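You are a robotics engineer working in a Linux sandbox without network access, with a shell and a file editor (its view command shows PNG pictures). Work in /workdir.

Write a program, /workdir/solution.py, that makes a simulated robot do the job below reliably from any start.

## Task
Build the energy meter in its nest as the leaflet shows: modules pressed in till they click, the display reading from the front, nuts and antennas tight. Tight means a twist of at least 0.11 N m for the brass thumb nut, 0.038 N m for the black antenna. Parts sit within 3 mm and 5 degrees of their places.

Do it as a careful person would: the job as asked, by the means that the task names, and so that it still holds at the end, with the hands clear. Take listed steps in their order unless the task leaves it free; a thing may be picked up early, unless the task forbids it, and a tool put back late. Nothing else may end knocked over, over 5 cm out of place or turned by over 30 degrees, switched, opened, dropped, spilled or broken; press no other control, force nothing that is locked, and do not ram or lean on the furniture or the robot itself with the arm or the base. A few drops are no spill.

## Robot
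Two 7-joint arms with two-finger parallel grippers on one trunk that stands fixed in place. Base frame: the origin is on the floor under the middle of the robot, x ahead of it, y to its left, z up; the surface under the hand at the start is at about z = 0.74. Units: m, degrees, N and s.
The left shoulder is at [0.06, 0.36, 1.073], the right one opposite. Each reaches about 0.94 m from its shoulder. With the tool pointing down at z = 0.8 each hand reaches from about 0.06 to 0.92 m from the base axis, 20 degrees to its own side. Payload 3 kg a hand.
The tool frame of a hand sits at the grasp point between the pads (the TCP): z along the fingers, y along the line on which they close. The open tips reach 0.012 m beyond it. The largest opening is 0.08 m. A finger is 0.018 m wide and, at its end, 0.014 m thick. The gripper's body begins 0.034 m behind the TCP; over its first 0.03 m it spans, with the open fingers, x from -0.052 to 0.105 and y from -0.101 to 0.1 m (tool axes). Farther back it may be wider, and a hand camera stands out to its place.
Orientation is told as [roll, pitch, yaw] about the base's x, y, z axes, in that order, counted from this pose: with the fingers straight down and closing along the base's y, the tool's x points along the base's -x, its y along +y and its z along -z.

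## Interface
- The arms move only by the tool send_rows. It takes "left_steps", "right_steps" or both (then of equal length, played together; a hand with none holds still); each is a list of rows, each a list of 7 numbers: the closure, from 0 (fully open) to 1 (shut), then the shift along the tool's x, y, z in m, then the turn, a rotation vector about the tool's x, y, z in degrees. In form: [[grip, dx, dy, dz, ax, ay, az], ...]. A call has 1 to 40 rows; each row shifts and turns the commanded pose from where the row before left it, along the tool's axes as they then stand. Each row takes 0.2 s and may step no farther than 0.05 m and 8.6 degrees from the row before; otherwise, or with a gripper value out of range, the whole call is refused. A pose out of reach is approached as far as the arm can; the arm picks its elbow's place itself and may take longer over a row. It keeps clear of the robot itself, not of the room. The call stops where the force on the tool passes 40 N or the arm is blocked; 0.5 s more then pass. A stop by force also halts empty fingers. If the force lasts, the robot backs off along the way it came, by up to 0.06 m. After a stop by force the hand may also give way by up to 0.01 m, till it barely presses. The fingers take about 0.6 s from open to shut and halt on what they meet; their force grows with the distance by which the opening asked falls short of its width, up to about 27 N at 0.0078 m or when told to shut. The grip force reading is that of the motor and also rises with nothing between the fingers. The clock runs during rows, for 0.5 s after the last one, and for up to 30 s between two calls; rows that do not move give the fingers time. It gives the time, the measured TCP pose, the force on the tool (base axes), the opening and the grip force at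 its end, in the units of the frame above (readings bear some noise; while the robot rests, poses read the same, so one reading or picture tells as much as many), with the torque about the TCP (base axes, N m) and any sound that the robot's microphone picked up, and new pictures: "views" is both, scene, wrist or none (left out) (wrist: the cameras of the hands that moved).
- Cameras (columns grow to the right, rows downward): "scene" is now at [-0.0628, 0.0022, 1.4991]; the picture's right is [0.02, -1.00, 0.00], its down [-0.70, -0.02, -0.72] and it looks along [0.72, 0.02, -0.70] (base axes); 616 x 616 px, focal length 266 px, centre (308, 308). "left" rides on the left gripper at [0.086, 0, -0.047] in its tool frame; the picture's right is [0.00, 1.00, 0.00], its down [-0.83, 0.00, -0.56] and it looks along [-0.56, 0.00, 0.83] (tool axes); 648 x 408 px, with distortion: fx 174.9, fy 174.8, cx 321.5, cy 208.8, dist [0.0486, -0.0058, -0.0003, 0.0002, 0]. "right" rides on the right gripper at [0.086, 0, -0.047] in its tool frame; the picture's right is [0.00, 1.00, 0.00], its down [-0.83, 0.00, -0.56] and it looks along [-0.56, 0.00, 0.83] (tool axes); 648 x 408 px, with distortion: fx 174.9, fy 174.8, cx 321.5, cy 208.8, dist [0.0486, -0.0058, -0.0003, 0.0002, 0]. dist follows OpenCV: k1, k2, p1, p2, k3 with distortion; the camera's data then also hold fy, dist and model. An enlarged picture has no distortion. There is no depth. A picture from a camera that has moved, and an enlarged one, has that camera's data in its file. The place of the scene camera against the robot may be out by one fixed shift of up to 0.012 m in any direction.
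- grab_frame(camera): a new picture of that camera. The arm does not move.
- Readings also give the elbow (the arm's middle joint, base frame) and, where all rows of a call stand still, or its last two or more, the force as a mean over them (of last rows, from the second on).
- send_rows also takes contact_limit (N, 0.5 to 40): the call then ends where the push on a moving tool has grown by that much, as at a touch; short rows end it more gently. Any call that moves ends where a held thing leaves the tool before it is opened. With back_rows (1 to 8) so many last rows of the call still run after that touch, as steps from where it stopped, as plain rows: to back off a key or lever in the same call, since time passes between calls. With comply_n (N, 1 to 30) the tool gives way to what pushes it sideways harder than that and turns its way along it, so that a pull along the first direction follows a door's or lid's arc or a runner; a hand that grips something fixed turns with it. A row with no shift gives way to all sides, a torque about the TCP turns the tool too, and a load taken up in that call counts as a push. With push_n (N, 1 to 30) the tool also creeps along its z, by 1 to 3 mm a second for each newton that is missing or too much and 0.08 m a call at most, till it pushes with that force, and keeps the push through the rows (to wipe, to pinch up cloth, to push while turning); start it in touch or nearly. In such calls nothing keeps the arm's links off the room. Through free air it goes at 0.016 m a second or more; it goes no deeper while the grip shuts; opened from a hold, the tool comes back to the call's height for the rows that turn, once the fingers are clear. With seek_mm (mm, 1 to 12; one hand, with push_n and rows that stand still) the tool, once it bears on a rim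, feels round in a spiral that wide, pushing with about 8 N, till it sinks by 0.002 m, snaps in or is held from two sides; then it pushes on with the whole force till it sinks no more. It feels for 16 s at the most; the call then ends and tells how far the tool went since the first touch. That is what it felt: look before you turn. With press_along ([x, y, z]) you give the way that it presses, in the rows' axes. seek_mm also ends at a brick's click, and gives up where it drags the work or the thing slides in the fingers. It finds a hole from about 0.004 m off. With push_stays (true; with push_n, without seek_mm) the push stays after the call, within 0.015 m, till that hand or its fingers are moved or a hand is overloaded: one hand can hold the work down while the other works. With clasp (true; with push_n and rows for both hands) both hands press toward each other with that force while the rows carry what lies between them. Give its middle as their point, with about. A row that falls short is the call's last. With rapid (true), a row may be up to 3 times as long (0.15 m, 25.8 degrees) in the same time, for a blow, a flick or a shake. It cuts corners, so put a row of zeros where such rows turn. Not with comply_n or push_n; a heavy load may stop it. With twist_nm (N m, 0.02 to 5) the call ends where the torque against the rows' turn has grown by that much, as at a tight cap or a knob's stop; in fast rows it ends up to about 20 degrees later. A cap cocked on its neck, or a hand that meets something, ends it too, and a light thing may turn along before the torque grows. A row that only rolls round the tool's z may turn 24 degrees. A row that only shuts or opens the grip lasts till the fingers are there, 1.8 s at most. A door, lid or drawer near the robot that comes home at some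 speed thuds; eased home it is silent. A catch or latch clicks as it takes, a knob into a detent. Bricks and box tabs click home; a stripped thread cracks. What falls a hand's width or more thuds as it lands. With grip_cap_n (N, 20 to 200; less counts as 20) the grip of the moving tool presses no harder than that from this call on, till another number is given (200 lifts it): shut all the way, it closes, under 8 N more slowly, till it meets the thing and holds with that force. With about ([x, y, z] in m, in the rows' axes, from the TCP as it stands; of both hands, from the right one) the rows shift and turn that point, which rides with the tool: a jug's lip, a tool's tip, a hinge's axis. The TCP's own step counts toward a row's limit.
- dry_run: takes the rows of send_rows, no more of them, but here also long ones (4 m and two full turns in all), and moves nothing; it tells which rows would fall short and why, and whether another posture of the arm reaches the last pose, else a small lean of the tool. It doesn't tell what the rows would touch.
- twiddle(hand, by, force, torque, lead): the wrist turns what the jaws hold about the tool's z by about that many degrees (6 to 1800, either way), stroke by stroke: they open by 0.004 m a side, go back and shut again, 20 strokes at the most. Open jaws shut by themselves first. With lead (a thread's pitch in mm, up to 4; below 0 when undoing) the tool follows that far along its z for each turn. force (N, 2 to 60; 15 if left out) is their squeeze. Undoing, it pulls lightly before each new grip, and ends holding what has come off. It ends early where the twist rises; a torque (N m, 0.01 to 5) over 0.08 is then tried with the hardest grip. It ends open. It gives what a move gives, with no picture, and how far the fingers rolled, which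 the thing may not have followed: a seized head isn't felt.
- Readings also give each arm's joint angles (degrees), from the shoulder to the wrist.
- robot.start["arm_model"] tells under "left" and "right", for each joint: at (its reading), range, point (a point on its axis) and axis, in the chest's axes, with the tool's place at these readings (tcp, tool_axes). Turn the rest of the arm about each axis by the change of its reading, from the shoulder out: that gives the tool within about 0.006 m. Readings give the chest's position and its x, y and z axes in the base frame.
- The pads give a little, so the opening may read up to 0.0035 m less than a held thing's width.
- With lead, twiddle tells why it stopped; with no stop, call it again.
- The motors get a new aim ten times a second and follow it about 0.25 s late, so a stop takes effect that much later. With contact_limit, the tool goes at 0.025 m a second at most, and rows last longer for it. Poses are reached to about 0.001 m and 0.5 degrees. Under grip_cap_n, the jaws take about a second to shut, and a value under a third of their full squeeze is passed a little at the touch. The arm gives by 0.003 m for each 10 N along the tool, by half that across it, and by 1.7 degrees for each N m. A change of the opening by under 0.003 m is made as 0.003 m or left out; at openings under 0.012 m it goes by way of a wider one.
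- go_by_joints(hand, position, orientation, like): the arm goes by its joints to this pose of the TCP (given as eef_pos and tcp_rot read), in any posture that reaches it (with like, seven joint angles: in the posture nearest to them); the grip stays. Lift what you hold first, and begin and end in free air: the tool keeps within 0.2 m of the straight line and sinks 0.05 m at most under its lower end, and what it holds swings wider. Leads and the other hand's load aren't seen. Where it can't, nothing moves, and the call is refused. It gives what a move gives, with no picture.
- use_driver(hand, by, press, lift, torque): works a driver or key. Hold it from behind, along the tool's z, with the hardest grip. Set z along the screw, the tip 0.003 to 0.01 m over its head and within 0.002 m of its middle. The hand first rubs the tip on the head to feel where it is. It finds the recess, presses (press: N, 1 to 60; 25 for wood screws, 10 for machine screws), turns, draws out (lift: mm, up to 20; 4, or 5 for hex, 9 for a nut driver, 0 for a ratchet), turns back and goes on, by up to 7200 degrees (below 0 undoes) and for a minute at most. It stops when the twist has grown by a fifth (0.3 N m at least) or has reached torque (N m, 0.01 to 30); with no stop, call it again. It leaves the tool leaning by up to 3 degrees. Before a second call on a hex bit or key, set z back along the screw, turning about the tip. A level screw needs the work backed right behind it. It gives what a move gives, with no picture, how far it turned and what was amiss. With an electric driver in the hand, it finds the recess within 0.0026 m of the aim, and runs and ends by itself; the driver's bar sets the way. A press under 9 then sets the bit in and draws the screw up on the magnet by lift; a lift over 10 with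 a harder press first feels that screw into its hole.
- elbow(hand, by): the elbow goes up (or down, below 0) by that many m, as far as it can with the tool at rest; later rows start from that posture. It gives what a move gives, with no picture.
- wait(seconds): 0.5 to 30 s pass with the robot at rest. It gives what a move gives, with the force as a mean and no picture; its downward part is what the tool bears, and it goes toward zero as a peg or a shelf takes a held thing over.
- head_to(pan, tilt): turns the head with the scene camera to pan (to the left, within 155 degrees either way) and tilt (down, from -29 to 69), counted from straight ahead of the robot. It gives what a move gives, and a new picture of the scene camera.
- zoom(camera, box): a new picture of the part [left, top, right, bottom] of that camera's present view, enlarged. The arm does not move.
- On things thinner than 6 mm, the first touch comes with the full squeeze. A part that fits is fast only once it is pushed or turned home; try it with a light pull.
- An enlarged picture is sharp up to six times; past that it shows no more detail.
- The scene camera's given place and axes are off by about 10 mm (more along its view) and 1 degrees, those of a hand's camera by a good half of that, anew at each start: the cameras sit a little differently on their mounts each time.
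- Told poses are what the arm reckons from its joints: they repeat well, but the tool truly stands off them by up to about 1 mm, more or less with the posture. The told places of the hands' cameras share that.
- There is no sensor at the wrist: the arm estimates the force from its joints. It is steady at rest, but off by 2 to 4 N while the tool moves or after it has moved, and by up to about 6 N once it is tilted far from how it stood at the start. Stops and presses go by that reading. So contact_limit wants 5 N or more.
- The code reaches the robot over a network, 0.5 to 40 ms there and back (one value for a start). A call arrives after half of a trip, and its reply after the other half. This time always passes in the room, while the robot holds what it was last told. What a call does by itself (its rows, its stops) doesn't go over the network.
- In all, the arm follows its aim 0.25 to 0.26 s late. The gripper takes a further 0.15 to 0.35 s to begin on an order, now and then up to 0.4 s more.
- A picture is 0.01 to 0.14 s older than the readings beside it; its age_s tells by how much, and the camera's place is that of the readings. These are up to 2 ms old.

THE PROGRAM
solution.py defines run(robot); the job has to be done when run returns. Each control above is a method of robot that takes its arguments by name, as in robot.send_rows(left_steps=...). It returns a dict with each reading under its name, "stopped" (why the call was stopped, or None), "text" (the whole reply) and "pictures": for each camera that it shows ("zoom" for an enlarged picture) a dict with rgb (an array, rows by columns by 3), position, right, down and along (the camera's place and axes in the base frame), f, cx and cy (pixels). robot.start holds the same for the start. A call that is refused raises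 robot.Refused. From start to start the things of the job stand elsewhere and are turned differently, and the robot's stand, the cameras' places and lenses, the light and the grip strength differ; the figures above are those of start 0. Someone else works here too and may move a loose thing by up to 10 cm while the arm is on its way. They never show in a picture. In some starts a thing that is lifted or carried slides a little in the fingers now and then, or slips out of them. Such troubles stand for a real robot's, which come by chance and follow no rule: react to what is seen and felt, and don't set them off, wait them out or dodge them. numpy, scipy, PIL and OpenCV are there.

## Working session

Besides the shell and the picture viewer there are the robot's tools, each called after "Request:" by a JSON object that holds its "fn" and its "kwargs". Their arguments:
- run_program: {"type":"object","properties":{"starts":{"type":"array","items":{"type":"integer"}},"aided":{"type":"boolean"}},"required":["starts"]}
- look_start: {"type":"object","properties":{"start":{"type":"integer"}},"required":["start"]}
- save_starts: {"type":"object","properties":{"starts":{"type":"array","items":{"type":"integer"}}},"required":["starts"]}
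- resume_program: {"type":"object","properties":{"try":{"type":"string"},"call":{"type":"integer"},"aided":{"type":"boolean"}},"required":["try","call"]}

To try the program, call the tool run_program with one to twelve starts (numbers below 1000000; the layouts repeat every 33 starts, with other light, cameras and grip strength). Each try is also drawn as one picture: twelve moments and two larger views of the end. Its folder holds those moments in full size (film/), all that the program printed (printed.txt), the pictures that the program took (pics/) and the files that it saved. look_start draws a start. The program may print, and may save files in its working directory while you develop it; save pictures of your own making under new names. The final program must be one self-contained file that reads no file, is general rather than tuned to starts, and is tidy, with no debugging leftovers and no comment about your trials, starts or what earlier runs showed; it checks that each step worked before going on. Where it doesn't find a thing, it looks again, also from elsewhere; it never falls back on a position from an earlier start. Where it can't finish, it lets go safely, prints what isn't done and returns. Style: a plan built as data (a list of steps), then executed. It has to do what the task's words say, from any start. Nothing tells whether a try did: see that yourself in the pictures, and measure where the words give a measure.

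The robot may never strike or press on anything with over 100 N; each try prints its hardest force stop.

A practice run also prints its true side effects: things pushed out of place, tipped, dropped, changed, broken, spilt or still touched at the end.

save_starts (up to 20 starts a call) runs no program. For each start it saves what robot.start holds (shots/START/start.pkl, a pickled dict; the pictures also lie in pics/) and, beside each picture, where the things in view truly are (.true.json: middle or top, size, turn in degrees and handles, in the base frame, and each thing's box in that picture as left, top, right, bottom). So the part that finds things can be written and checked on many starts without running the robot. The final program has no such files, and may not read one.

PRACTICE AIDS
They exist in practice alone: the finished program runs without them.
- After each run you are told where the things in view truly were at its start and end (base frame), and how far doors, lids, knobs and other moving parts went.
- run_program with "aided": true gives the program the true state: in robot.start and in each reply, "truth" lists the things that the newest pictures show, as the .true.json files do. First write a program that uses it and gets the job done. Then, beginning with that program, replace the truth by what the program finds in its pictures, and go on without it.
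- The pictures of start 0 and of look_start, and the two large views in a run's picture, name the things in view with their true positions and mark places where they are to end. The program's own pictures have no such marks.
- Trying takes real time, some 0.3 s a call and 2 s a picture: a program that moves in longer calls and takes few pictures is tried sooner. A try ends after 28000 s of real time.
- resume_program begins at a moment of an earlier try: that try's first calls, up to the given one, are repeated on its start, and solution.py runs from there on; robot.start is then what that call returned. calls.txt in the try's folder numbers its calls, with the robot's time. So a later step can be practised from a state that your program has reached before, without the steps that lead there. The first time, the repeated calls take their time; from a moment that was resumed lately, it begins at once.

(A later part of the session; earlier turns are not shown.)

```bash
cd /workdir/dev; awk '{if($2>m)m=$2; if($4>l)l=$4}END{print m,l}' /tmp/mem.log; for n in 1 4 5 6 7 10; do grep RESULT ../runs/023_start$n/log.txt; grep SNAP ../runs/023_start$n/log.txt | tail -1; done; grep -v "fit \|nest\|lsq\|trued\|  mark\|elbow\|SNAP\|  hold\|detect" ../runs/023_start0/log.txt | cut -c1-175 | sed -n 4,75p
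```

```text
 734 1887s RESULT True
 734 1887s SNAP 16 call 734 rss 221 cpu 129
 723 1864s RESULT True
 723 1864s SNAP 16 call 723 rss 252 cpu 109
 881 2052s RESULT True
 881 2052s SNAP 16 call 881 rss 236 cpu 132
 770 1905s RESULT True
 770 1905s SNAP 16 call 770 rss 218 cpu 115
 861 2080s RESULT True
 861 2080s SNAP 16 call 861 rss 273 cpu 140
 843 2018s RESULT True
 843 2018s SNAP 16 call 843 rss 280 cpu 132
  58  339s EXP down
  62  362s   locate thumb nut 0.59 [ 559.7 -164.3  754.4] y-0.0 t0.0 off [-1.8   0.73  0.14]
  62  390s   plan 28s right [ 563.2 -166.3  766.1] [150. -35.   0.] > [311.3  55.  758.2] [150.  35.   0.] w 18.0 last False cost 7.2
  69  403s   refine thumb nut 0.72 [ 561.3 -164.8  754.1] y0.0 t0.0 moved [ 1.53 -0.48 -0.29]
  80  430s    . send_rows {'contact_limit': 6} [309.4  55.4 757.7] F [0.7, 0.6, 0.2] gap 16.2 
  86  442s   locate thumb nut 0.28 [317.1  51.2 749.6] y18.1 t102.6 off [-1.72  1.14 -0.43]
  86  443s   plan 0s right [326.1  45.7 756.5] [-31.3  42.4   0. ] > [ 323.  -187.8  758. ] [-150.  -35.    0.] w 18.0 last True cost 2.2
  92  448s   refine thumb nut 0.62 [316.4  51.8 749.9] y19.9 t101.6 moved [-0.71  0.58 -0.07]
 102  479s    . send_rows {'contact_limit': 6} [ 322.9 -187.5  760.1] F [0.0, -1.1, 1.2] gap 15.7 stopped in row 12 (right hand): touch
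 122  512s   TRUTH [([318.0, -191.0, 746.0], 97.0, 180), ([560.0, -217.0, 754.0], -90.0, 0), ([560.0, -269.0, 754.0], -90.0, 0)]
 122  512s EXP lying
 128  524s   locate thumb nut 0.64 [ 559.6 -216.2  754.4] y-0.0 t0.0 off [-1.85  0.83  0.18]
 128  526s   plan 2s right [ 563.1 -218.2  766.2] [-30.  35.   0.] > [328.1  55.  758.2] [-150.  -35.   -0.] w 18.0 last False cost 4.0
 134  532s   refine thumb nut 0.84 [ 560.3 -216.5  754.6] y-0.0 t0.0 moved [ 0.75 -0.26  0.19]
 145  564s    . send_rows {'contact_limit': 6} [328.2  55.3 757.4] F [0.0, -0.3, 1.3] gap 16.0 
 151  575s   locate thumb nut 0.32 [323.8  51.6 746.3] y0.0 t0.0 off [ 3.97  1.1  -2.69]
 151  578s   plan 2s right [326.6  54.4 758.1] [-135.  -35.    0.] > [324.5  58.5 758.2] [60. 35. -0.] w 18.0 last False cost 4.0
 158  589s   refine thumb nut 0.46 [323.2  51.9 746.5] y-0.0 t0.0 moved [-0.57  0.34  0.18]
 168  610s !! pose it thumb nut: the thumb nut sits askew in the fingers 
 174  628s    . send_rows {'contact_limit': 6} [322.5 112.3 758.4] F [-1.3, -2.4, 2.1] gap 16.2 stopped in row 13 (right hand): touch
 180  638s   locate thumb nut 0.40 [320.6 110.8 748.9] y-135.7 t90.0 off [0.66 1.1  2.46]
 180  638s   plan 0s right [321.7 111.9 758.7] [-135.3  -12.     0. ] > [318.3 110.2 758.6] [  0. -12.   0.] w 18.0 last True cost 1.5
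 186  646s   refine thumb nut 0.50 [321.5 112.  748.3] y45.3 t90.0 moved [ 0.91  1.15 -0.52]
 197  674s    . send_rows {'contact_limit': 6} [314.6 110.4 758.9] F [0.9, 0.1, 0.1] gap 15.7 
 217  701s   TRUTH [([318.0, -191.0, 746.0], 97.0, 180), ([327.0, 110.0, 748.0], -91.0, 90), ([560.0, -269.0, 754.0], -90.0, 0)]
 217  701s EXP up
 223  714s   locate thumb nut 0.65 [ 559.7 -268.2  754.5] y-0.0 t0.0 off [-1.74  0.81  0.27]
 223  714s   plan 1s right [ 559.5 -268.2  766.9] [-0. 24.  0.] > [319.6 -70.  758.7] [105.  24.   0.] w 18.0 last True cost 1.7
 229  719s   refine thumb nut 0.84 [ 560.3 -268.2  755.1] y0.0 t0.0 moved [ 0.64 -0.02  0.6 ]
 239  740s    . send_rows {'contact_limit': 6} [318.8 -70.6 759.1] F [-0.9, 0.1, 1.3] gap 17.1 stopped in row 13 (right hand): touch
 264  776s   TRUTH [([318.0, -191.0, 746.0], 97.0, 180), ([327.0, 110.0, 748.0], -91.0, 90), ([319.0, -71.0, 746.0], 15.0, 0)]
 264  776s CYCLE 0 screw thumb nut
 268  782s   locate thumb nut 0.73 [318.3 -71.4 746.1] y-0.0 t0.0 off [-0.47 -1.04 -0.26]
 268  782s   plan 0s left [318.3 -71.4 755.3] [165.   0.  -0.] > [665.7  69.8 822.3] [-0.1  0.   0. ] w 18.0 last True cost 1.4
 274  790s   refine thumb nut 0.78 [317.9 -70.9 746.2] y-0.0 t0.0 moved [-0.41  0.5  -0.12]
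 279  799s    . send_rows {} [317.1 -70.5 780.5] F [-0.5, 0.1, -0.3] gap 0.0 stopped in row 5 (left hand): the held thing left the tool
 279  799s !! cycle thumb nut: the left arm was stopped: stopped in row 5 (left hand): the held thing left the tool; the commanded pose is now the measured one 
 290  814s   locate thumb nut 0.40 [313.4 -50.5 748.9] y-90.9 t90.0 off [-0.02  0.71  0.13]
 290  814s   FOUND [313.4 -50.5 748.9] y-90.9 t90.0
 293  817s   locate thumb nut 0.32 [313.4 -49.2 748.8] y90.7 t90.0 off [-0.01  1.33 -0.05]
 293  819s   plan 2s left [313.5 -56.2 757.6] [-89.2  35.   -0. ] > [324.6 -66.9 758.5] [-150.  -35.   -0.] w 18.0 last False cost 4.1
 300  829s   refine thumb nut 0.36 [312.9 -50.7 749. ] y90.9 t90.0 moved [-0.51 -1.49  0.15]
 311  852s    . send_rows {'contact_limit': 6} [325.5 -66.8 757.9] F [0.8, 2.6, 2.0] gap 15.7 
 318  865s   locate thumb nut 0.52 [319.3 -70.1 746.3] y-0.0 t0.0 off [-0.19  0.11 -1.54]
 318  865s   plan 0s left [319.3 -70.1 755.3] [-165.   -0.    0.] > [665.7  69.8 822.3] [-0.1  0.   0. ] w 18.0 last True cost 1.4
 324  873s   refine thumb nut 0.74 [319.6 -70.1 746.1] y-0.0 t0.0 moved [ 0.32  0.06 -0.2 ]
 330  882s   GOT cycle thumb nut
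 331  883s   FORCED DROP thumb nut [468.  -10.2 855.2] [-94.3   0.   -0.1]
 332  888s    . send_rows {} [484.2  -3.4 855.7] F [-0.4, 0.3, 0.1] gap 40.9 heard: thud
 334  891s   dropped the left arm was stopped: forced drop
 337  894s   TRUTH [([318.0, -191.0, 746.0], 97.0, 180), ([327.0, 110.0, 748.0], -91.0, 90), ([447.0, -19.0, 746.0], 23.0, 180)]
 337  894s CYCLE 1 screw thumb nut
 345  904s   locate thumb nut 0.63 [446.1 -19.6 746.2] y-0.0 t0.0 off [-0.86  0.51 -0.07]
 345  904s   FOUND [446.1 -19.6 746.3] y-0.0 t0.0
 348  907s   locate thumb nut 0.75 [446.1 -19.6 746. ] y0.0 t0.0 off [ 0.04 -0.02 -0.3 ]
 348  907s   plan 0s left [446.1 -19.6 755.3] [165.   0.   0.] > [623.6 -60.1 822.3] [-0.1  0.   0. ] w 18.0 last True cost 1.3
 355  916s   refine thumb nut 0.21 [446.5 -19.5 746. ] y-0.0 t0.0 moved [ 0.39  0.13 -0.31]
 355  916s !! cycle thumb nut: the thumb nut has been moved 
 365  931s   locate thumb nut 0.66 [446.4 -19.8 746.4] y-0.0 t0.0 off [-0.2   0.1   0.09]
 365  931s   FOUND [446.4 -19.8 746.4] y-0.0 t0.0
 368  934s   locate thumb nut 0.65 [446.4 -19.7 746.4] y0.0 t0.0 off [0.02 0.01 0.05]
 368  935s   plan 0s left [446.4 -19.7 755.4] [165.   0.  -0.] > [623.6 -60.1 822.3] [-0.1  0.   0. ] w 18.0 last True cost 1.2
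 375  944s   refine thumb nut 0.20 [446.5 -19.3 746.2] y0.0 t0.0 moved [ 0.09  0.42 -0.22]
 375  944s !! cycle thumb nut: the thumb nut has been moved 
 386  963s   locate thumb nut 0.17 [446.8 -19.5 746.3] y0.0 t0.0 off [ 0.15  0.47 -0.  ]
 448 1055s !! cycle thumb nut: the dropped part was not found 
 462 1074s   locate thumb nut 0.51 [446.2 -20.2 748.7] y-0.8 t14.1 off [-2.21 -0.75  2.44]
 462 1074s   FOUND [446.2 -20.2 749.2] y-0.8 t14.1
 465 1077s   locate thumb nut 0.57 [446.5 -19.1 746.2] y0.0 t0.0 off [ 0.3   1.03 -2.94]
 465 1077s   plan 0s left [446.5 -19.1 755.3] [165.  -0.  -0.] > [623.6 -60.1 822.3] [-0.1  0.   0. ] w 18.0 last True cost 1.3
 471 1082s   refine thumb nut 0.20 [446.4 -19.4 746.1] y0.0 t0.0 moved [-0.07 -0.26 -0.15]
 471 1082s !! cycle thumb nut: the thumb nut has been moved awk: fatal: cannot open file `/tmp/mem.log' for reading: No such file or directory
```

```bash
cd /workdir/dev; ./p ov.py 023_start0 4 330 down lying up raw
```

```text
12
```

View /tmp/m.png

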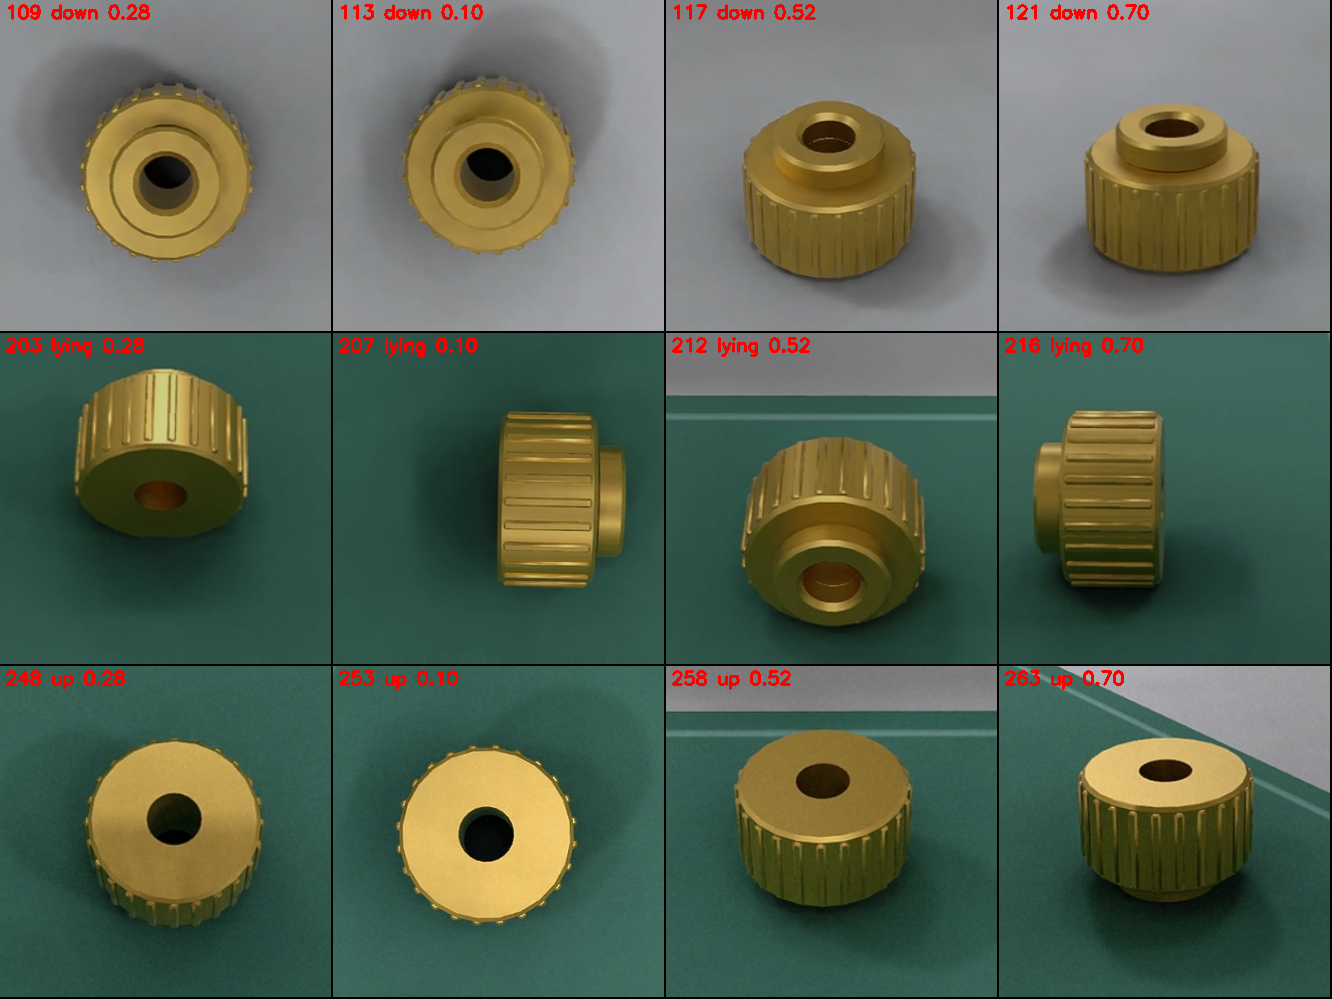

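```bash
cd /workdir/dev; cat > lq <<'E'
#!/bin/bash
# lq RUN FROMCALL TOCALL [extra grep -v]
awk -v a=$2 -v b=$3 '$1>=a && $1<=b' /workdir/runs/$1/log.txt | grep -v "fit \|  nest\|lsq\|trued\|  mark\|elbow\|SNAP\|^ *File\|${4:-zzzz}" | sed 's/the commanded pose is now the measured one//; s/send_rows //; s/ \+/ /g' | cut -c1-${W:-170}
E
chmod +x lq; ./lq 023_start9 85 900 "refine\|hold" | head -80
```

```text
 103 457s . {'contact_limit': 6} [ 479.7 -182.2 795. ] F [0.8, 0.2, 1.4] gap 10.1 stopped in row 13 (right hand): touch
 105 459s CYCLE 0 lay power board
 111 471s locate_b power board 0.54 [713.7 285.7 758.6] y54.5 t0.1 moved [-0.01 0. 0.01]
 111 471s locate power board 0.54 [713.7 285.7 758.6] y54.5 t0.1 off [1.03 2.3 1.03]
 111 471s plan 0s left [716.6 289.8 766.4] [54.5 -0.1 0. ] > [645.1 34.6 770.6] [-90. 0. 0.] w 56.0 last True cost 1.5
 123 486s GOT cycle power board
 124 487s FORCED DROP power board [671.5 129. 851.6] [-36.8 -0.4 -0.2]
 127 494s dropped the left arm was stopped: forced drop
 130 496s TRUTH [([693.0, 182.0, 755.0], -30.0, 179), ([538.0, 300.0, 754.0], -84.0, 0)]
 130 496s CYCLE 1 lay power board
 134 500s detect power board 0s 
 142 513s detect power board 4s 
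 146 526s detect power board 2s 
 152 538s detect power board 0s 
 156 544s detect power board 2s 
 162 552s detect power board 0s 
 168 561s detect power board 0s 
 172 564s detect power board 0s 
 179 575s detect power board 0s 
 183 581s detect power board 0s 
 187 585s detect power board 0s 
 191 589s detect power board 0s 
 191 589s !! cycle power board: no power board is to be seen 
 202 603s detect power board 4s 
 206 611s detect power board 0s 
 210 619s detect power board 4s 
 216 629s detect power board 0s 
 223 639s detect power board 0s 
 227 643s detect power board 0s 
 234 653s detect power board 0s 
 238 658s detect power board 0s 
 242 662s detect power board 0s 
 246 666s detect power board 0s 
 246 666s !! cycle power board: no power board is to be seen 
 257 679s detect power board 4s 
 261 685s detect power board 0s 
 265 692s detect power board 3s 
 272 704s detect power board 0s 
 278 711s detect power board 0s 
 282 715s detect power board 0s 
 289 724s detect power board 0s 
 293 729s detect power board 0s 
 297 735s detect power board 0s 
 301 739s detect power board 0s 
 301 739s !! cycle power board: no power board is to be seen 
 312 754s detect power board 5s 
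 316 761s detect power board 0s 
 320 767s detect power board 2s 
 327 778s detect power board 0s 
 333 786s detect power board 0s 
 337 790s detect power board 0s 
 344 800s detect power board 0s 
 348 806s detect power board 0s 
 352 810s detect power board 0s 
 357 815s detect power board 0s 
 357 815s !! cycle power board: no power board is to be seen 
 368 830s detect power board 4s 
 372 838s detect power board 0s 
 376 846s detect power board 3s 
 383 857s detect power board 0s 
 390 866s detect power board 0s 
 394 870s detect power board 0s 
 401 879s detect power board 0s 
 405 884s detect power board 0s 
 409 888s detect power board 0s 
 413 892s detect power board 0s 
 413 892s !! cycle power board: no power board is to be seen 
 424 907s detect power board 5s 
 428 915s detect power board 0s 
 432 923s detect power board 4s 
 439 933s detect power board 0s 
 445 939s detect power board 0s 
 449 945s detect power board 0s 
 456 955s detect power board 0s 
 460 960s detect power board 0s 
 464 964s detect power board 0s 
 468 968s detect power board 0s 
 468 968s !! cycle power board: no power board is to be seen 
 479 985s detect power board 7s 
 483 995s detect power board 0s 
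```

View /workdir/runs/023_start9/film.png

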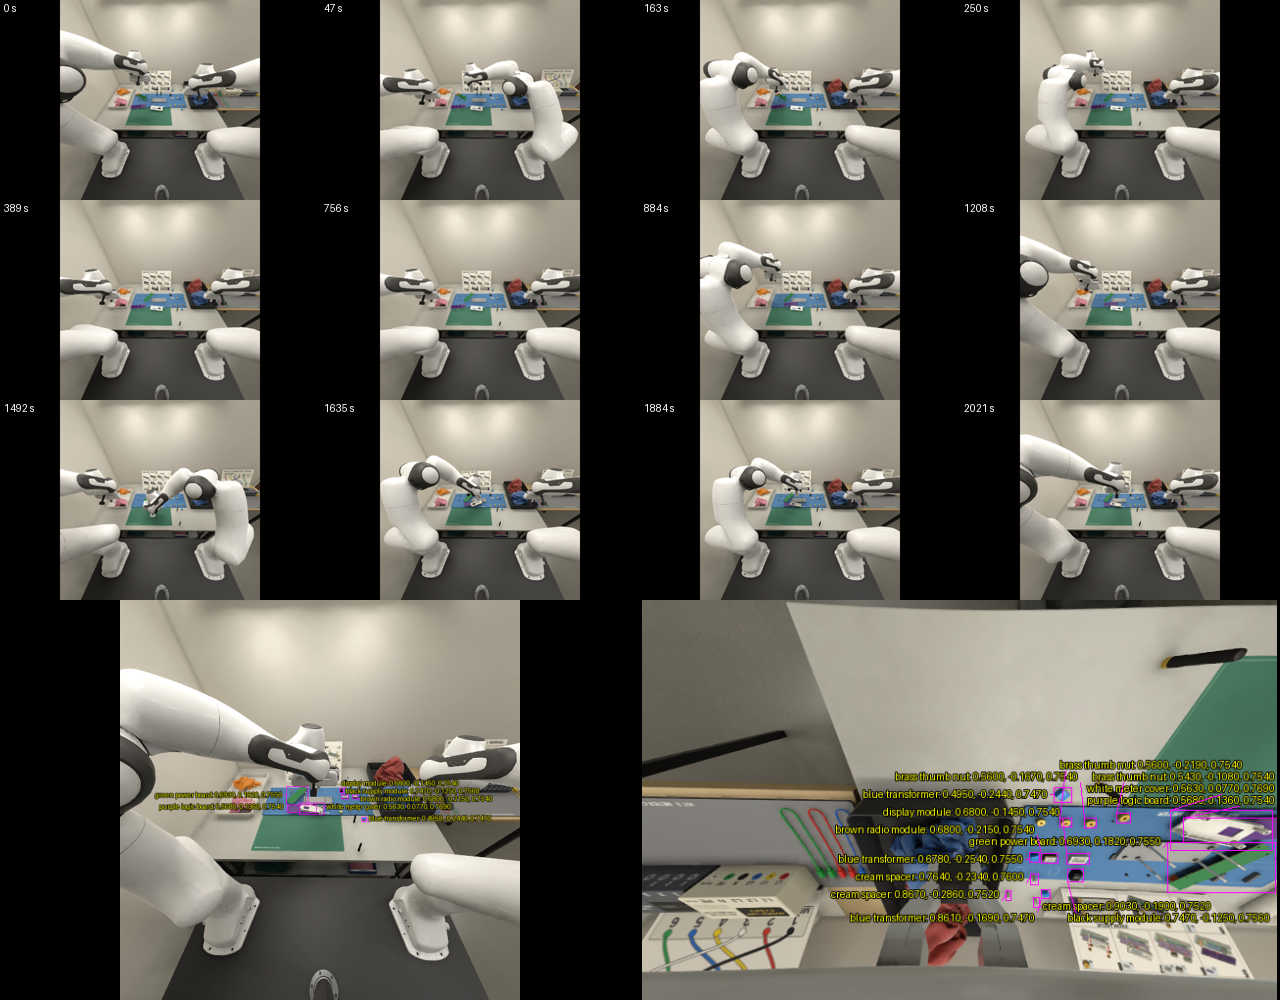

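```bash
cd /workdir/dev; W=150 ./lq 023_start12 85 1400 "detect\|hold\|GOT\|dropped\|FOUND" | sed 's/cycle display: //; s/ *F \[[^]]*\]//; s/off \[.*//; s/moved \[.*//; s/^ *\([0-9]*\) [0-9]*s/\1/' | head -120
```

```text
85 locate antenna 0.56 [794.6 18.4 785.6] y0.0 t0.0 
85 plan 0s left [788.1 22.1 814.3] [-30. -12. -0.] > [491.5 454. 806.3] [-150. -12. 0.] w 11.8 last True cost 1.3
93 refine antenna 0.74 [795.3 18.4 786. ] y0.0 t0.0 
103 . {'contact_limit': 6} [492.5 454.7 806.9] gap 10.2 stopped in row 13 (left hand): touch
105 CYCLE 0 press supply module
111 locate supply module 0.46 [ 795.9 -174.7 755.6] y90.7 t0.0 
111 plan 0s right [ 795.9 -174.7 770.2] [90.7 0. 0. ] > [694.8 44.1 785.6] [90. 0. 0.] w 34.0 last True cost 1.6
117 refine supply module 0.91 [ 796.9 -174.7 755.2] y-90.0 t0.0 
124 FORCED DROP supply module [694.9 44.4 803.8] [90. 2.7 0. ]
130 TRUTH [([695.0, 43.0, 765.0], -91.0, 0), ([730.0, -195.0, 754.0], -90.0, 0), ([742.0, -254.0, 754.0], 16.0, 0)]
130 CYCLE 1 press supply module
141 locate supply module 0.16 [544.5 266.2 755. ] y31.3 t99.3 
153 locate supply module 0.63 [694. 43.4 764.9] y88.6 t0.0 
156 locate supply module 0.76 [695.8 43. 764.5] y88.6 t0.0 
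156 plan 0s left [695.8 43. 779.2] [-91.4 0. 0. ] > [694.8 44.1 785.6] [-90. 0. 0.] w 34.0 last True cost 1.7
163 refine supply module 0.93 [695.4 42.2 764.9] y-91.4 t0.0 
170 FORCED DROP supply module [694.7 44.3 855.4] [-90.1 -0.5 -0. ]
176 TRUTH [([704.0, 42.0, 765.0], -93.0, 0), ([730.0, -195.0, 754.0], -90.0, 0), ([742.0, -254.0, 754.0], 16.0, 0)]
176 CYCLE 2 press display
182 locate display 0.88 [ 729.1 -194.8 754. ] y90.0 t0.0 
182 plan 0s right [ 729.1 -194.8 764.2] [90. 0. 0.] > [694.8 38.1 805.2] [90. 0. 0.] w 26.0 last True cost 1.0
189 refine display 0.03 [ 726. -195.4 754.3] y-90.5 t0.0 
189 !! the display has been moved 
199 locate display 0.77 [ 710.3 -145.9 754.4] y94.0 t0.0 
202 locate display 0.77 [ 710.3 -145.9 754.4] y94.0 t0.0 
202 plan 0s right [ 710.3 -145.9 764.4] [94. -0. 0.] > [694.8 38.1 805.2] [90. 0. 0.] w 26.0 last True cost 1.0
208 refine display 0.89 [ 710.5 -145.9 754.2] y-85.7 t0.0 
215 FORCED DROP display [694.8 38.1 849.1] [89.9 -0.3 -0.1]
221 TRUTH [([705.0, 34.0, 779.0], -74.0, 0)]
221 CYCLE 3 press display
229 locate display 0.36 [712.8 35.9 769.7] y107.2 t88.4 
232 locate display 0.44 [712.8 36.6 769.6] y106.2 t90.0 
239 refine display 0.32 [709.1 35.8 770.7] y105.9 t90.0 
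243 refine display 0.40 [709.5 35.2 771.7] y-73.9 t90.0 
248 refine display 0.71 [712.3 36.6 772.1] y-74.0 t90.0 
248 plan 2s left [712.7 35.2 779. ] [-74. 12. -0.] > [431. -69. 759.6] [30. 12. 0.] w 13.000000000000002 last False cost 4.4
254 refine display 0.41 [711.1 37.5 772. ] y-73.9 t90.0 
256 . {'contact_limit': 9} [712.4 35.5 798.3] gap 19.0 stopped in row 9 (left hand): touch
256 !! the fingers do not get down to the display 
262 locate display 0.33 [697.5 40. 769.8] y106.5 t90.0 
267 refine display 0.31 [696.4 36.4 770.2] y106.6 t90.0 
270 refine display 0.40 [697.6 33.8 770.2] y106.2 t90.0 
275 refine display 0.39 [694.1 35.8 769.4] y105.2 t90.0 
279 refine display 0.45 [691.1 35.1 768.6] y105.9 t90.0 
279 plan 2s right [691.5 33.7 776.6] [-74.1 12. 0. ] > [431. -69. 759.6] [30. 12. -0.] w 13.000000000000002 last False cost 4.9
287 refine display 0.22 [687.8 36.4 769.5] y105.0 t90.0 
287 !! the display has been moved 
299 locate display 0.24 [691.2 44.9 763.2] y105.5 t0.0 
303 locate display 0.16 [707.3 69.4 776.6] y-137.0 t90.0 
307 locate display 0.30 [585.8 104.7 773.9] y4.6 t97.9 
311 locate display 0.39 [577.8 92.2 784.2] y97.9 t90.0 
316 refine display 0.33 [574.2 93.7 784.1] y-107.9 t90.0 
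319 refine display 0.35 [572.8 91.4 784. ] y83.3 t90.0 
323 refine display 0.17 [570.6 94. 785.9] y70.5 t90.0 
323 !! the display has been moved 
333 locate display 0.18 [688.3 79.1 778.5] y-112.9 t84.0 
337 locate display 0.21 [728.9 74. 776.7] y-126.7 t90.0 
341 locate display 0.23 [692.7 34.4 770.7] y105.8 t108.7 
353 locate display 0.20 [699.8 -74.4 776.7] y-113.2 t90.0 
357 locate display 0.18 [512.1 119.5 784.9] y157.1 t90.0 
361 locate display 0.19 [506.1 94.6 784.4] y-168.4 t75.9 
369 locate display 0.27 [694.5 37.8 763.3] y106.2 t0.0 
373 locate display 0.26 [696.4 36.4 769.9] y106.8 t90.0 
378 refine display 0.35 [693. 35.7 769.1] y107.0 t90.0 
381 refine display 0.42 [690.3 35.8 768.9] y-73.8 t90.0 
386 refine display 0.52 [693.7 34.7 769. ] y106.1 t90.0 
386 plan 3s right [694.1 33.3 776.6] [-73.9 12. -0. ] > [431. -69. 759.6] [30. 12. -0.] w 13.000000000000002 last False cost 4.7
393 refine display 0.24 [696. 36.9 769.9] y104.3 t90.0 
393 !! the display has been moved 
406 locate display 0.53 [712.2 39.5 773.6] y105.3 t85.9 
410 locate display 0.40 [712.3 37.6 773.2] y105.2 t87.4 
414 refine display 0.33 [709.9 38.4 774.5] y105.8 t87.9 
417 refine display 0.39 [707.7 37.3 774.7] y106.0 t92.1 
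422 refine display 0.41 [707.2 37.9 775. ] y106.1 t91.9 
425 refine display 0.42 [707.4 38. 775. ] y105.7 t91.9 
425 plan 3s right [707.5 35.7 789.8] [106.1 -3.2 1.9] > [433.6 -67.5 767. ] [-150. -12. 0.] w 13.000000000000002 last False cost 4.8
433 refine display 0.51 [710.7 38.8 775. ] y-75.4 t88.6 
435 . {'contact_limit': 9} [710.8 36.7 798.5] gap 19.0 stopped in row 12 (right hand): touch
435 !! the fingers do not get down to the display 
442 locate display 0.39 [711.4 40.9 770.5] y104.4 t92.5 
449 refine display 0.36 [709.4 40.3 771.8] y-75.2 t93.2 
452 refine display 0.35 [709.7 41. 772.7] y-73.4 t94.3 
457 refine display 0.64 [710.4 41.6 773.5] y-72.9 t93.8 
460 refine display 0.67 [710.5 41.4 773.6] y-73.6 t92.7 
460 plan 3s right [712.7 36.3 787.5] [-74.8 22.6 2.9] > [435.6 -69.7 766.5] [-0. 24. 0.] w 13.000000000000002 last False cost 4.9
469 refine display 0.53 [710.2 41.9 773.1] y-74.6 t92.9 
471 . {'contact_limit': 9} [713.1 36.6 796.8] gap 19.0 stopped in row 11 (right hand): touch
471 !! the fingers do not get down to the display 
479 locate display 0.29 [707.2 59.1 763.3] y107.0 t0.0 
479 plan 2s right [710.1 49.5 775.1] [107. -35. -0.] > [439.7 -69.7 758. ] [-180. -35. -0.] w 26.0 last False cost 3.6
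488 refine display 0.25 [704.1 59. 762.9] y-74.8 t0.0 
490 . {'contact_limit': 9} [707.5 49.8 788.2] gap 32.0 stopped in row 11 (right hand): touch
490 !! the fingers do not get down to the display 
498 locate display 0.21 [692.9 51.6 763.2] y104.9 t0.0 
498 !! the display is not where it was seen 
508 locate display 0.25 [703.9 52.8 777.9] y172.5 t75.1 
512 locate display 0.28 [696.6 40.7 769.8] y105.2 t90.0 
517 refine display 0.47 [692.5 41.2 769. ] y104.2 t90.0 
522 refine display 0.49 [691.7 41.9 768.8] y104.4 t90.0 
527 refine display 0.53 [695.3 42.9 768.7] y105.2 t90.0 
527 plan 6s left [698.2 43.7 782.7] [15.2 0. -0. ] > [431.2 -72.3 765.7] [-60. -0. 0.] w 40.0 last False cost 5.2
533 refine display 0.37 [693.4 41.5 769.5] y104.8 t90.0 
543 . {'contact_limit': 6} [431.4 -72.7 765.9] gap 39.4 
550 locate display 0.83 [437.1 -80.5 746.3] y31.1 t0.0 
550 plan 0s left [437.1 -80.5 756.3] [-148.9 -0. -0. ] > [694.8 38.1 805.2] [-90. 0. 0.] w 26.0 last True cost 1.4
556 refine display 0.94 [437.2 -80.4 746.7] y-148.8 t0.0 
563 FORCED DROP display [694.7 37.9 835.7] [-90. -0.2 0. ]
569 TRUTH [([699.0, -6.0, 763.0], 124.0, 180)]
569 CYCLE 4 press radio module
576 locate radio module 0.58 [ 741.5 -253.4 753.9] y15.2 t0.0 
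576 plan 0s right [ 741.5 -253.4 763.6] [-164.8 0. 0. ] > [694.7 -31.9 804.6] [90. 0. 0.] w 22.0 last True cost 1.1
583 refine radio module 0.79 [ 741.9 -253.7 753.4] y16.1 t0.0 
590 FORCED DROP radio module [ 711.5 -110.8 848.5] [127.9 1.5 -1.1]
596 TRUTH [([704.0, 50.0, 765.0], -93.0, 0), ([699.0, -6.0, 763.0], 124.0, 180), ([703.0, -130.0, 754.0], -14.0, 0)]
596 CYCLE 5 press radio module
606 locate radio module 0.61 [ 702.5 -129.7 754. ] y165.6 t0.0 
609 locate radio module 0.63 [ 702.6 -129.7 754. ] y165.4 t0.0 
609 plan 1s right [ 702.2 -131.2 763.9] [75.4 12. 0. ] > [ 428.3 -130.5 755.8] [30. 12. 0.] w 30.0 last False cost 3.0
615 refine radio module 0.79 [ 703.1 -129.6 753.7] y-14.6 t0.0 
625 . {'contact_limit': 6} [ 429.6 -129.7 755.5] gap 29.2 stopped in row 13 (right hand): touch
```

```bash
cd /workdir/dev; cat > lq <<'E'
#!/bin/bash
# lq RUN FROMCALL TOCALL [extra grep -v]
awk -v a=$2 -v b=$3 '$1>=a && $1<=b' /workdir/runs/$1/log.txt | grep -v "fit \|  nest\|lsq\|trued\|  mark\|elbow\|SNAP\|^ *File\|${4:-zzzz}" | sed 's/the commanded pose is now the measured one//; s/send_rows //; s/ \+/ /g; s/cycle [a-z ]*: //; s/ *F \[[^]]*\]//; s/off \[.*//; s/moved \[.*//; s/^ *\([0-9]*\) [0-9]*s/\1/; s/{.contact_limit.: \([0-9]*\)}/cl\1/; s/stopped in row \([0-9]*\) ([a-z]* hand):/r\1/; s/\(w [0-9.]\{4\}\)[0-9]*/\1/; s/\.0\b//g; s/\[ /[/g; s/\. / /g; s/\.\]/]/g; s/thumb //;s/ module//' | cut -c1-${W:-150}
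E
./lq 023_start13 260 1800 "detect\|hold\|GOT\|dropped\|FOUND\|refine\|CYCLE" | head -150
```

```text
270 FORCED DROP spacer [536.1 -84.1 861.7] [-93.9 -0 0.1]
271  {} [548.6 -77.3 862.3] gap 35.2 heard: thud
276 TRUTH [([715, -393, 760], 125, 0), ([523, -91, 752], -152, 180), ([805, -422, 746], 0, 90), ([821, -371, 760], -66, 0)]
285 locate spacer 0.75 [523.1 -91 751.2] y-0 t0 
288 locate spacer 0.74 [523.2 -91 751.2] y-0 t0 
288 plan 0s left [523.2 -91 762.2] [-120 0 -0] > [674.1 -110.3 785.6] [15 0 0] w 12 last True cost 1.3
301 FORCED DROP spacer [574 -96.9 862.2] [-75 0 1.3]
307 TRUTH [([715, -393, 760], 125, 0), ([453, -175, 746], -76, 90), ([805, -422, 746], 0, 90), ([821, -371, 760], -66, 0)]
315 locate spacer 0.59 [452.7 -175.5 745.6] y13.7 t90 
318 locate spacer 0.57 [452.7 -175.5 745.6] y12.8 t90 
318 plan 2s left [452.7 -175.5 755.6] [14.6 -0 0 ] > [370.1 -120.4 755.2] [0 -0 0] w 12 last False cost 5.1
334  cl6 [370.5 -120 755.4] gap 10.2 r13 touch
340 locate spacer 0.50 [370.6 -120.3 745.4] y0.5 t90 
340 plan 0s right [379.8 -120.3 756.1] [-179.8 -35 0 ] > [375.5 -189.6 760.4] [-60 55 0] w 12 last False cost 3.9
361  cl6 [376 -190.5 762.8] gap 10.2 r12 touch
367 locate spacer 0.79 [370.1 -180.4 751.7] y-0 t0 
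367 plan 0s left [370.1 -180.4 762.7] [15 0 -0] > [716.1 19.8 785.6] [15 0 0] w 12 last True cost 1.6
383 FORCED DROP spacer [418.5 -151.8 863.1] [15 -0 0.1]
384  {} [442.9 -137.6 863.3] gap 35.2 heard: thud
389 TRUTH [([715, -393, 760], 125, 0), ([404, -161, 752], 7, 0), ([805, -422, 746], 0, 90), ([821, -371, 760], -66, 0)]
397 locate spacer 0.79 [404 -161.7 751.6] y-0 t0 
400 locate spacer 0.76 [404.1 -161.5 751.6] y-0 t0 
400 plan 0s left [404.1 -161.5 762.6] [15 0 0] > [674.1 -110.3 785.6] [15 0 0] w 12 last True cost 1.5
413 FORCED DROP spacer [592.7 -125.8 863 ] [15 0 -0]
414  {} [619.1 -120.6 862.1] gap 35.2 heard: thud
419 TRUTH [([715, -393, 760], 125, 0), ([562, -132, 752], 7, 0), ([805, -422, 746], 0, 90), ([821, -371, 760], -66, 0)]
427 locate spacer 0.83 [561.2 -133 751.7] y-0 t0 
430 locate spacer 0.80 [561.3 -132.8 751.7] y-0 t0 
430 plan 1s left [561.3 -132.8 765.7] [-0 0 0] > [716.1 19.8 788.6] [-60 0 0] w 12 last True cost 1.2
443 FORCED DROP spacer [566.1 -127.9 866.2] [-1.8 0 0 ]
444  {} [580.8 -114.1 866.2] gap 35 heard: thud
449 TRUTH [([715, -393, 760], 125, 0), ([567, -128, 752], 5, 0), ([805, -422, 746], 0, 90), ([821, -371, 760], -66, 0)]
457 locate spacer 0.77 [567.2 -128.7 751.7] y-0 t0 
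460 locate spacer 0.80 [567 -128.9 751.7] y-0 t0 
460 plan 1s left [567 -128.8 765.7] [15 0 -0] > [674.1 -110.3 788.6] [-60 0 0] w 12 last True cost 1.3
473 FORCED DROP spacer [641.7 -115.5 866.3] [-37.5 0 -0.1]
479 TRUTH [([715, -393, 760], 125, 0), ([638, -115, 760], -43, 0), ([805, -422, 746], 0, 90), ([821, -371, 760], -66, 0)]
489 locate spacer 0.74 [637.1 -115.9 759.3] y-0 t0 
492 locate spacer 0.75 [637.1 -115.7 759.3] y-0 t0 
492 plan 1s right [637.1 -115.7 770.3] [180 0 -0] > [716.1 19.8 785.6] [15 0 0] w 12 last True cost 1.2
506 FORCED DROP spacer [646.4 -102.7 855.3] [164.2 0 -0 ]
507  {} [650.3 -97.1 854.9] gap 35.2 heard: thud
512 TRUTH [([715, -393, 760], 125, 0), ([642, -106, 760], -51, 0), ([805, -422, 746], 0, 90), ([821, -371, 760], -66, 0)]
520 locate spacer 0.73 [641.6 -106.7 759.5] y-0 t0 
523 locate spacer 0.75 [641.6 -106.7 759.5] y-0 t0 
523 plan 1s right [641.6 -106.7 773.5] [180 -0 -0] > [674.1 -110.3 788.6] [-60 0 0] w 12 last True cost 1.2
536 FORCED DROP spacer [655.2 -107.8 858.2] [87.1 -0.1 -0 ]
542 TRUTH [([715, -393, 760], 125, 0), ([638, -95, 754], -96, 90), ([805, -422, 746], 0, 90), ([821, -371, 760], -66, 0)]
550 locate spacer 0.64 [637.6 -95.7 753.2] y-6.6 t90 
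553 locate spacer 0.65 [637.7 -95.5 753.3] y-6.5 t90 
553 plan 2s right [637.7 -95.5 763.3] [174.1 0 0 ] > [370 179.6 755.2] [0 -0 0] w 12 last False cost 5.4
570  cl6 [368.7 179.6 755.1] gap 10 r13 touch
576 locate spacer 0.48 [370.6 179.4 745.1] y179.9 t90 
576 plan 1s left [379.8 179.4 755.8] [179.9 -35 -0 ] > [380.7 179.6 760.4] [-0 55 0] w 12 last False cost 3.9
595  cl6 [380.5 180.5 762.9] gap 10.4 r13 touch
602 locate spacer 0.80 [370.4 180.4 751.7] y-0 t0 
602 plan 0s right [370.4 180.4 762.7] [-0 0 0] > [716.1 19.8 785.6] [15 0 0] w 12 last True cost 1.6
618 FORCED DROP spacer [424 155.9 862.2] [2.2 0 -0 ]
619  {} [451.2 143.2 862 ] gap 34.8 heard: thud
624 TRUTH [([715, -393, 760], 125, 0), ([419, 157, 752], -66, 0), ([805, -422, 746], 0, 90), ([821, -371, 760], -66, 0)]
633 locate spacer 0.76 [419.1 157 751.4] y0 t0 
636 locate spacer 0.77 [418.9 157.1 751.4] y-0 t0 
636 plan 0s right [418.9 157.1 762.4] [45 0 -0] > [674.1 -110.3 785.6] [15 0 0] w 12 last True cost 1.4
650 FORCED DROP spacer [438.4 136 862.4] [42.7 -0 -0 ]
651  {} [458.1 115.3 862.4] gap 34.8 heard: thud
656 TRUTH [([715, -393, 760], 125, 0), ([428, 149, 752], -67, 0), ([805, -422, 746], 0, 90), ([821, -371, 760], -66, 0)]
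664 locate spacer 0.76 [427.2 148.4 751.4] y-0 t0 
667 locate spacer 0.75 [427.4 148.3 751.4] y-0 t0 
667 plan 0s right [427.4 148.3 762.4] [45 0 -0] > [716.1 19.8 785.6] [15 0 0] w 12 last True cost 1.3
680 FORCED DROP spacer [427 147.4 862.4] [45 0 0]
681  {} [433 144.6 861.8] gap 34.8 heard: thud
686 TRUTH [([715, -393, 760], 125, 0), ([428, 150, 752], -67, 0), ([805, -422, 746], 0, 90), ([821, -371, 760], -66, 0)]
694 locate spacer 0.75 [427.2 149.4 751.4] y0 t0 
697 locate spacer 0.75 [427.4 149.4 751.4] y-0 t0 
697 plan 0s right [427.4 149.4 762.4] [30 0 0] > [674.1 -110.3 785.6] [15 0 0] w 12 last True cost 1.3
710 FORCED DROP spacer [489 83.9 862.4] [26.2 0 0 ]
711  {} [509.5 62.3 862.7] gap 35.2 heard: thud
716 TRUTH [([715, -393, 760], 125, 0), ([482, 93, 752], -71, 0), ([805, -422, 746], 0, 90), ([821, -371, 760], -66, 0)]
724 locate spacer 0.77 [481.7 93.2 751.5] y-0 t0 
727 locate spacer 0.78 [481.7 93.1 751.5] y-0 t0 
727 plan 0s right [481.7 93.1 762.5] [15 0 -0] > [716.1 19.8 785.6] [15 0 0] w 12 last True cost 1.2
740 FORCED DROP spacer [690 27.8 862 ] [15 0 -0]
746 TRUTH [([715, -393, 760], 125, 0), ([670, 67, 754], -15, 90), ([805, -422, 746], 0, 90), ([821, -371, 760], -66, 0)]
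754 locate spacer 0.71 [668.5 66.1 753.2] y-105 t90 
757 locate spacer 0.70 [668.4 66.3 753.4] y75.9 t90 
757 plan 1s right [668.4 66.3 763.4] [74.9 -0 0 ] > [370 119.6 755.2] [0 -0 0] w 12 last False cost 4.9
774  cl6 [368.9 118.6 755.9] gap 10 r13 touch
780 locate spacer 0.54 [370.2 118.3 745.1] y-179.8 t90 
780 plan 0s left [379.5 118.3 755.8] [-179.8 -35 -0 ] > [380.7 179.6 760.4] [0 55 -0] w 12 last False cost 3.9
800  cl6 [381.5 179.3 761 ] gap 10.4 r13 touch
806 locate spacer 0.80 [370.1 179.1 751.7] y-0 t0 
806 plan 0s right [370.1 179.1 762.7] [-0 0 0] > [674.1 -110.3 785.6] [15 0 0] w 12 last True cost 1.6
823 FORCED DROP spacer [491.8 63.6 862.3] [6 0 0]
824  {} [511.9 44.8 861.9] gap 34.8 heard: thud
829 TRUTH [([715, -393, 760], 125, 0), ([477, 80, 752], 28, 0), ([805, -422, 746], 0, 90), ([821, -371, 760], -66, 0)]
837 locate spacer 0.75 [476.2 79.4 751.4] y-0 t0 
840 locate spacer 0.76 [476.3 79.2 751.3] y0 t0 
840 plan 0s right [476.3 79.2 762.3] [0 0 -0] > [716.1 19.8 785.6] [15 0 0] w 12 last True cost 1.2
853 FORCED DROP spacer [475.9 79.3 837.6] [0 0.1 0.1]
859 TRUTH [([715, -393, 760], 125, 0), ([478, 80, 752], 28, 0), ([805, -422, 746], 0, 90), ([821, -371, 760], -66, 0)]
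867 locate spacer 0.77 [478 79.4 751.4] y0 t0 
870 locate spacer 0.75 [477.7 79.4 751.4] y0 t0 
870 plan 0s right [477.7 79.4 762.4] [0 0 0] > [674.1 -110.3 785.6] [15 0 0] w 12 last True cost 1.2
883 FORCED DROP spacer [536.6 22.6 862.1] [4.5 0 -0 ]
884  {} [555.8 4.4 862.1] gap 34.8 heard: thud
889 TRUTH [([715, -393, 760], 125, 0), ([525, 35, 752], 29, 0), ([805, -422, 746], 0, 90), ([821, -371, 760], -66, 0)]
897 locate spacer 0.74 [524.9 34.3 751.3] y-0 t0 
900 locate spacer 0.74 [525 34.3 751.3] y-0 t0 
900 plan 0s right [525 34.3 762.3] [75 0 0] > [716.1 19.8 785.6] [15 0 0] w 12 last True cost 1.2
914 FORCED DROP spacer [525.4 33.5 862.2] [75 0.2 -0 ]
920 TRUTH [([715, -393, 760], 125, 0), ([525, 35, 752], 29, 0), ([805, -422, 746], 0, 90), ([821, -371, 760], -66, 0)]
928 locate spacer 0.73 [524.4 34.2 751.4] y-0 t0 
931 locate spacer 0.74 [524.3 34.2 751.3] y-0 t0 
931 plan 0s right [524.3 34.2 762.3] [90 0 0] > [674.1 -110.3 785.6] [15 0 0] w 12 last True cost 1.1
945 FORCED DROP spacer [670.6 -106.7 862.4] [16.9 0 0 ]
951 TRUTH [([715, -393, 760], 125, 0), ([648, -117, 754], 4, 90), ([805, -422, 746], 0, 90), ([821, -371, 760], -66, 0)]
959 locate spacer 0.89 [647.2 -117 753.6] y-86.5 t90 
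962 locate spacer 0.86 [647.5 -117.4 753.6] y-84.9 t90 
962 plan 2s right [641.5 -117.9 763.6] [-175.9 -0 -0 ] > [375.2 116.6 755.2] [-30 0 0] w 24 last False cost 5.9
979  cl6 [374.8 117.1 755.5] gap 23.6 r13 touch
985 locate spacer 0.74 [370 119.1 745.6] y59.2 t90 
985 plan 1s left [374.7 127.1 756.3] [-120.3 -35 -0 ] > [380.7 179.6 760.4] [0 55 -0] w 12 last False cost 3.9
1005  cl6 [381.2 179.7 762.1] gap 10.4 r13 touch
1012 locate spacer 0.82 [371.1 179.4 751.7] y-0 t0 
1012 plan 0s right [371.1 179.4 762.7] [-0 0 0] > [716.1 19.8 785.6] [15 0 0] w 12 last True cost 1.6
1029 FORCED DROP spacer [370.3 178.8 837.5] [0.1 0.1 -0 ]
1035 TRUTH [([715, -393, 760], 125, 0), ([371, 179, 752], -157, 0), ([805, -422, 746], 0, 90), ([821, -371, 760], -66, 0)]
1043 locate spacer 0.76 [370.9 178.7 751.3] y-0 t0 
1046 locate spacer 0.76 [370.7 178.8 751.4] y0 t0 
1046 plan 0s right [370.7 178.8 762.4] [30 0 0] > [674.1 -110.3 785.6] [15 0 0] w 12 last True cost 1.5
1059 FORCED DROP spacer [479.3 75.2 862.3] [24.7 0 0 ]
1060  {} [501.2 54.5 861.9] gap 35.2 heard: thud
1065 TRUTH [([715, -393, 760], 125, 0), ([477, 78, 752], -163, 0), ([805, -422, 746], 0, 90), ([821, -371, 760], -66, 0)]
1073 locate spacer 0.76 [476.1 77.9 751.4] y-0 t0 
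1076 locate spacer 0.78 [476.2 77.7 751.5] y-0 t0 
1076 plan 0s right [476.2 77.7 762.5] [-165 -0 0] > [716.1 19.8 785.6] [15 0 0] w 12 last True cost 1.2
1090 FORCED DROP spacer [713.5 20.3 862.5] [17 0 -0]
1096 TRUTH [([715, -393, 760], 125, 0), ([704, 24, 769], 26, 0), ([805, -422, 746], 0, 90), ([821, -371, 760], -66, 0)]
1105 locate spacer 0.51 [703.1 23.6 768.1] y-0 t0 
1108 locate spacer 0.50 [703.4 23.8 768.1] y-0 t0 
1108 plan 0s right [703.4 23.8 782.2] [-0 -0 -0] > [674.1 -110.3 788.6] [-60 0 0] w 12 last True cost 1.6
1121 FORCED DROP spacer [702.9 19.6 867.3] [-1.8 -0 0.1]
1127 TRUTH [([715, -393, 760], 125, 0), ([703, 25, 769], 26, 0), ([805, -422, 746], 0, 90), ([821, -371, 760], -66, 0)]
1135 locate spacer 0.51 [702.4 24 768 ] y-0 t0 
1138 locate spacer 0.50 [702.8 24.2 768 ] y-0 t0 
1138 plan 0s right [702.8 24.2 782.2] [-0 -0 -0] > [716.1 19.8 788.6] [-60 0 0] w 12 last True cost 1.6
1151 FORCED DROP spacer [703.1 24.1 867.1] [0.1 -0 -0 ]
1157 TRUTH [([715, -393, 760], 125, 0), ([703, 25, 769], 26, 0), ([805, -422, 746], 0, 90), ([821, -371, 760], -66, 0)]
1165 locate spacer 0.48 [702.7 24.2 768 ] y-0 t0 
1168 locate spacer 0.50 [702.6 24 768 ] y0 t0 
```

```bash
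cd /workdir/dev; ./p ov.py 023_start13 4 300 down lying up raw
```

```text
12
```

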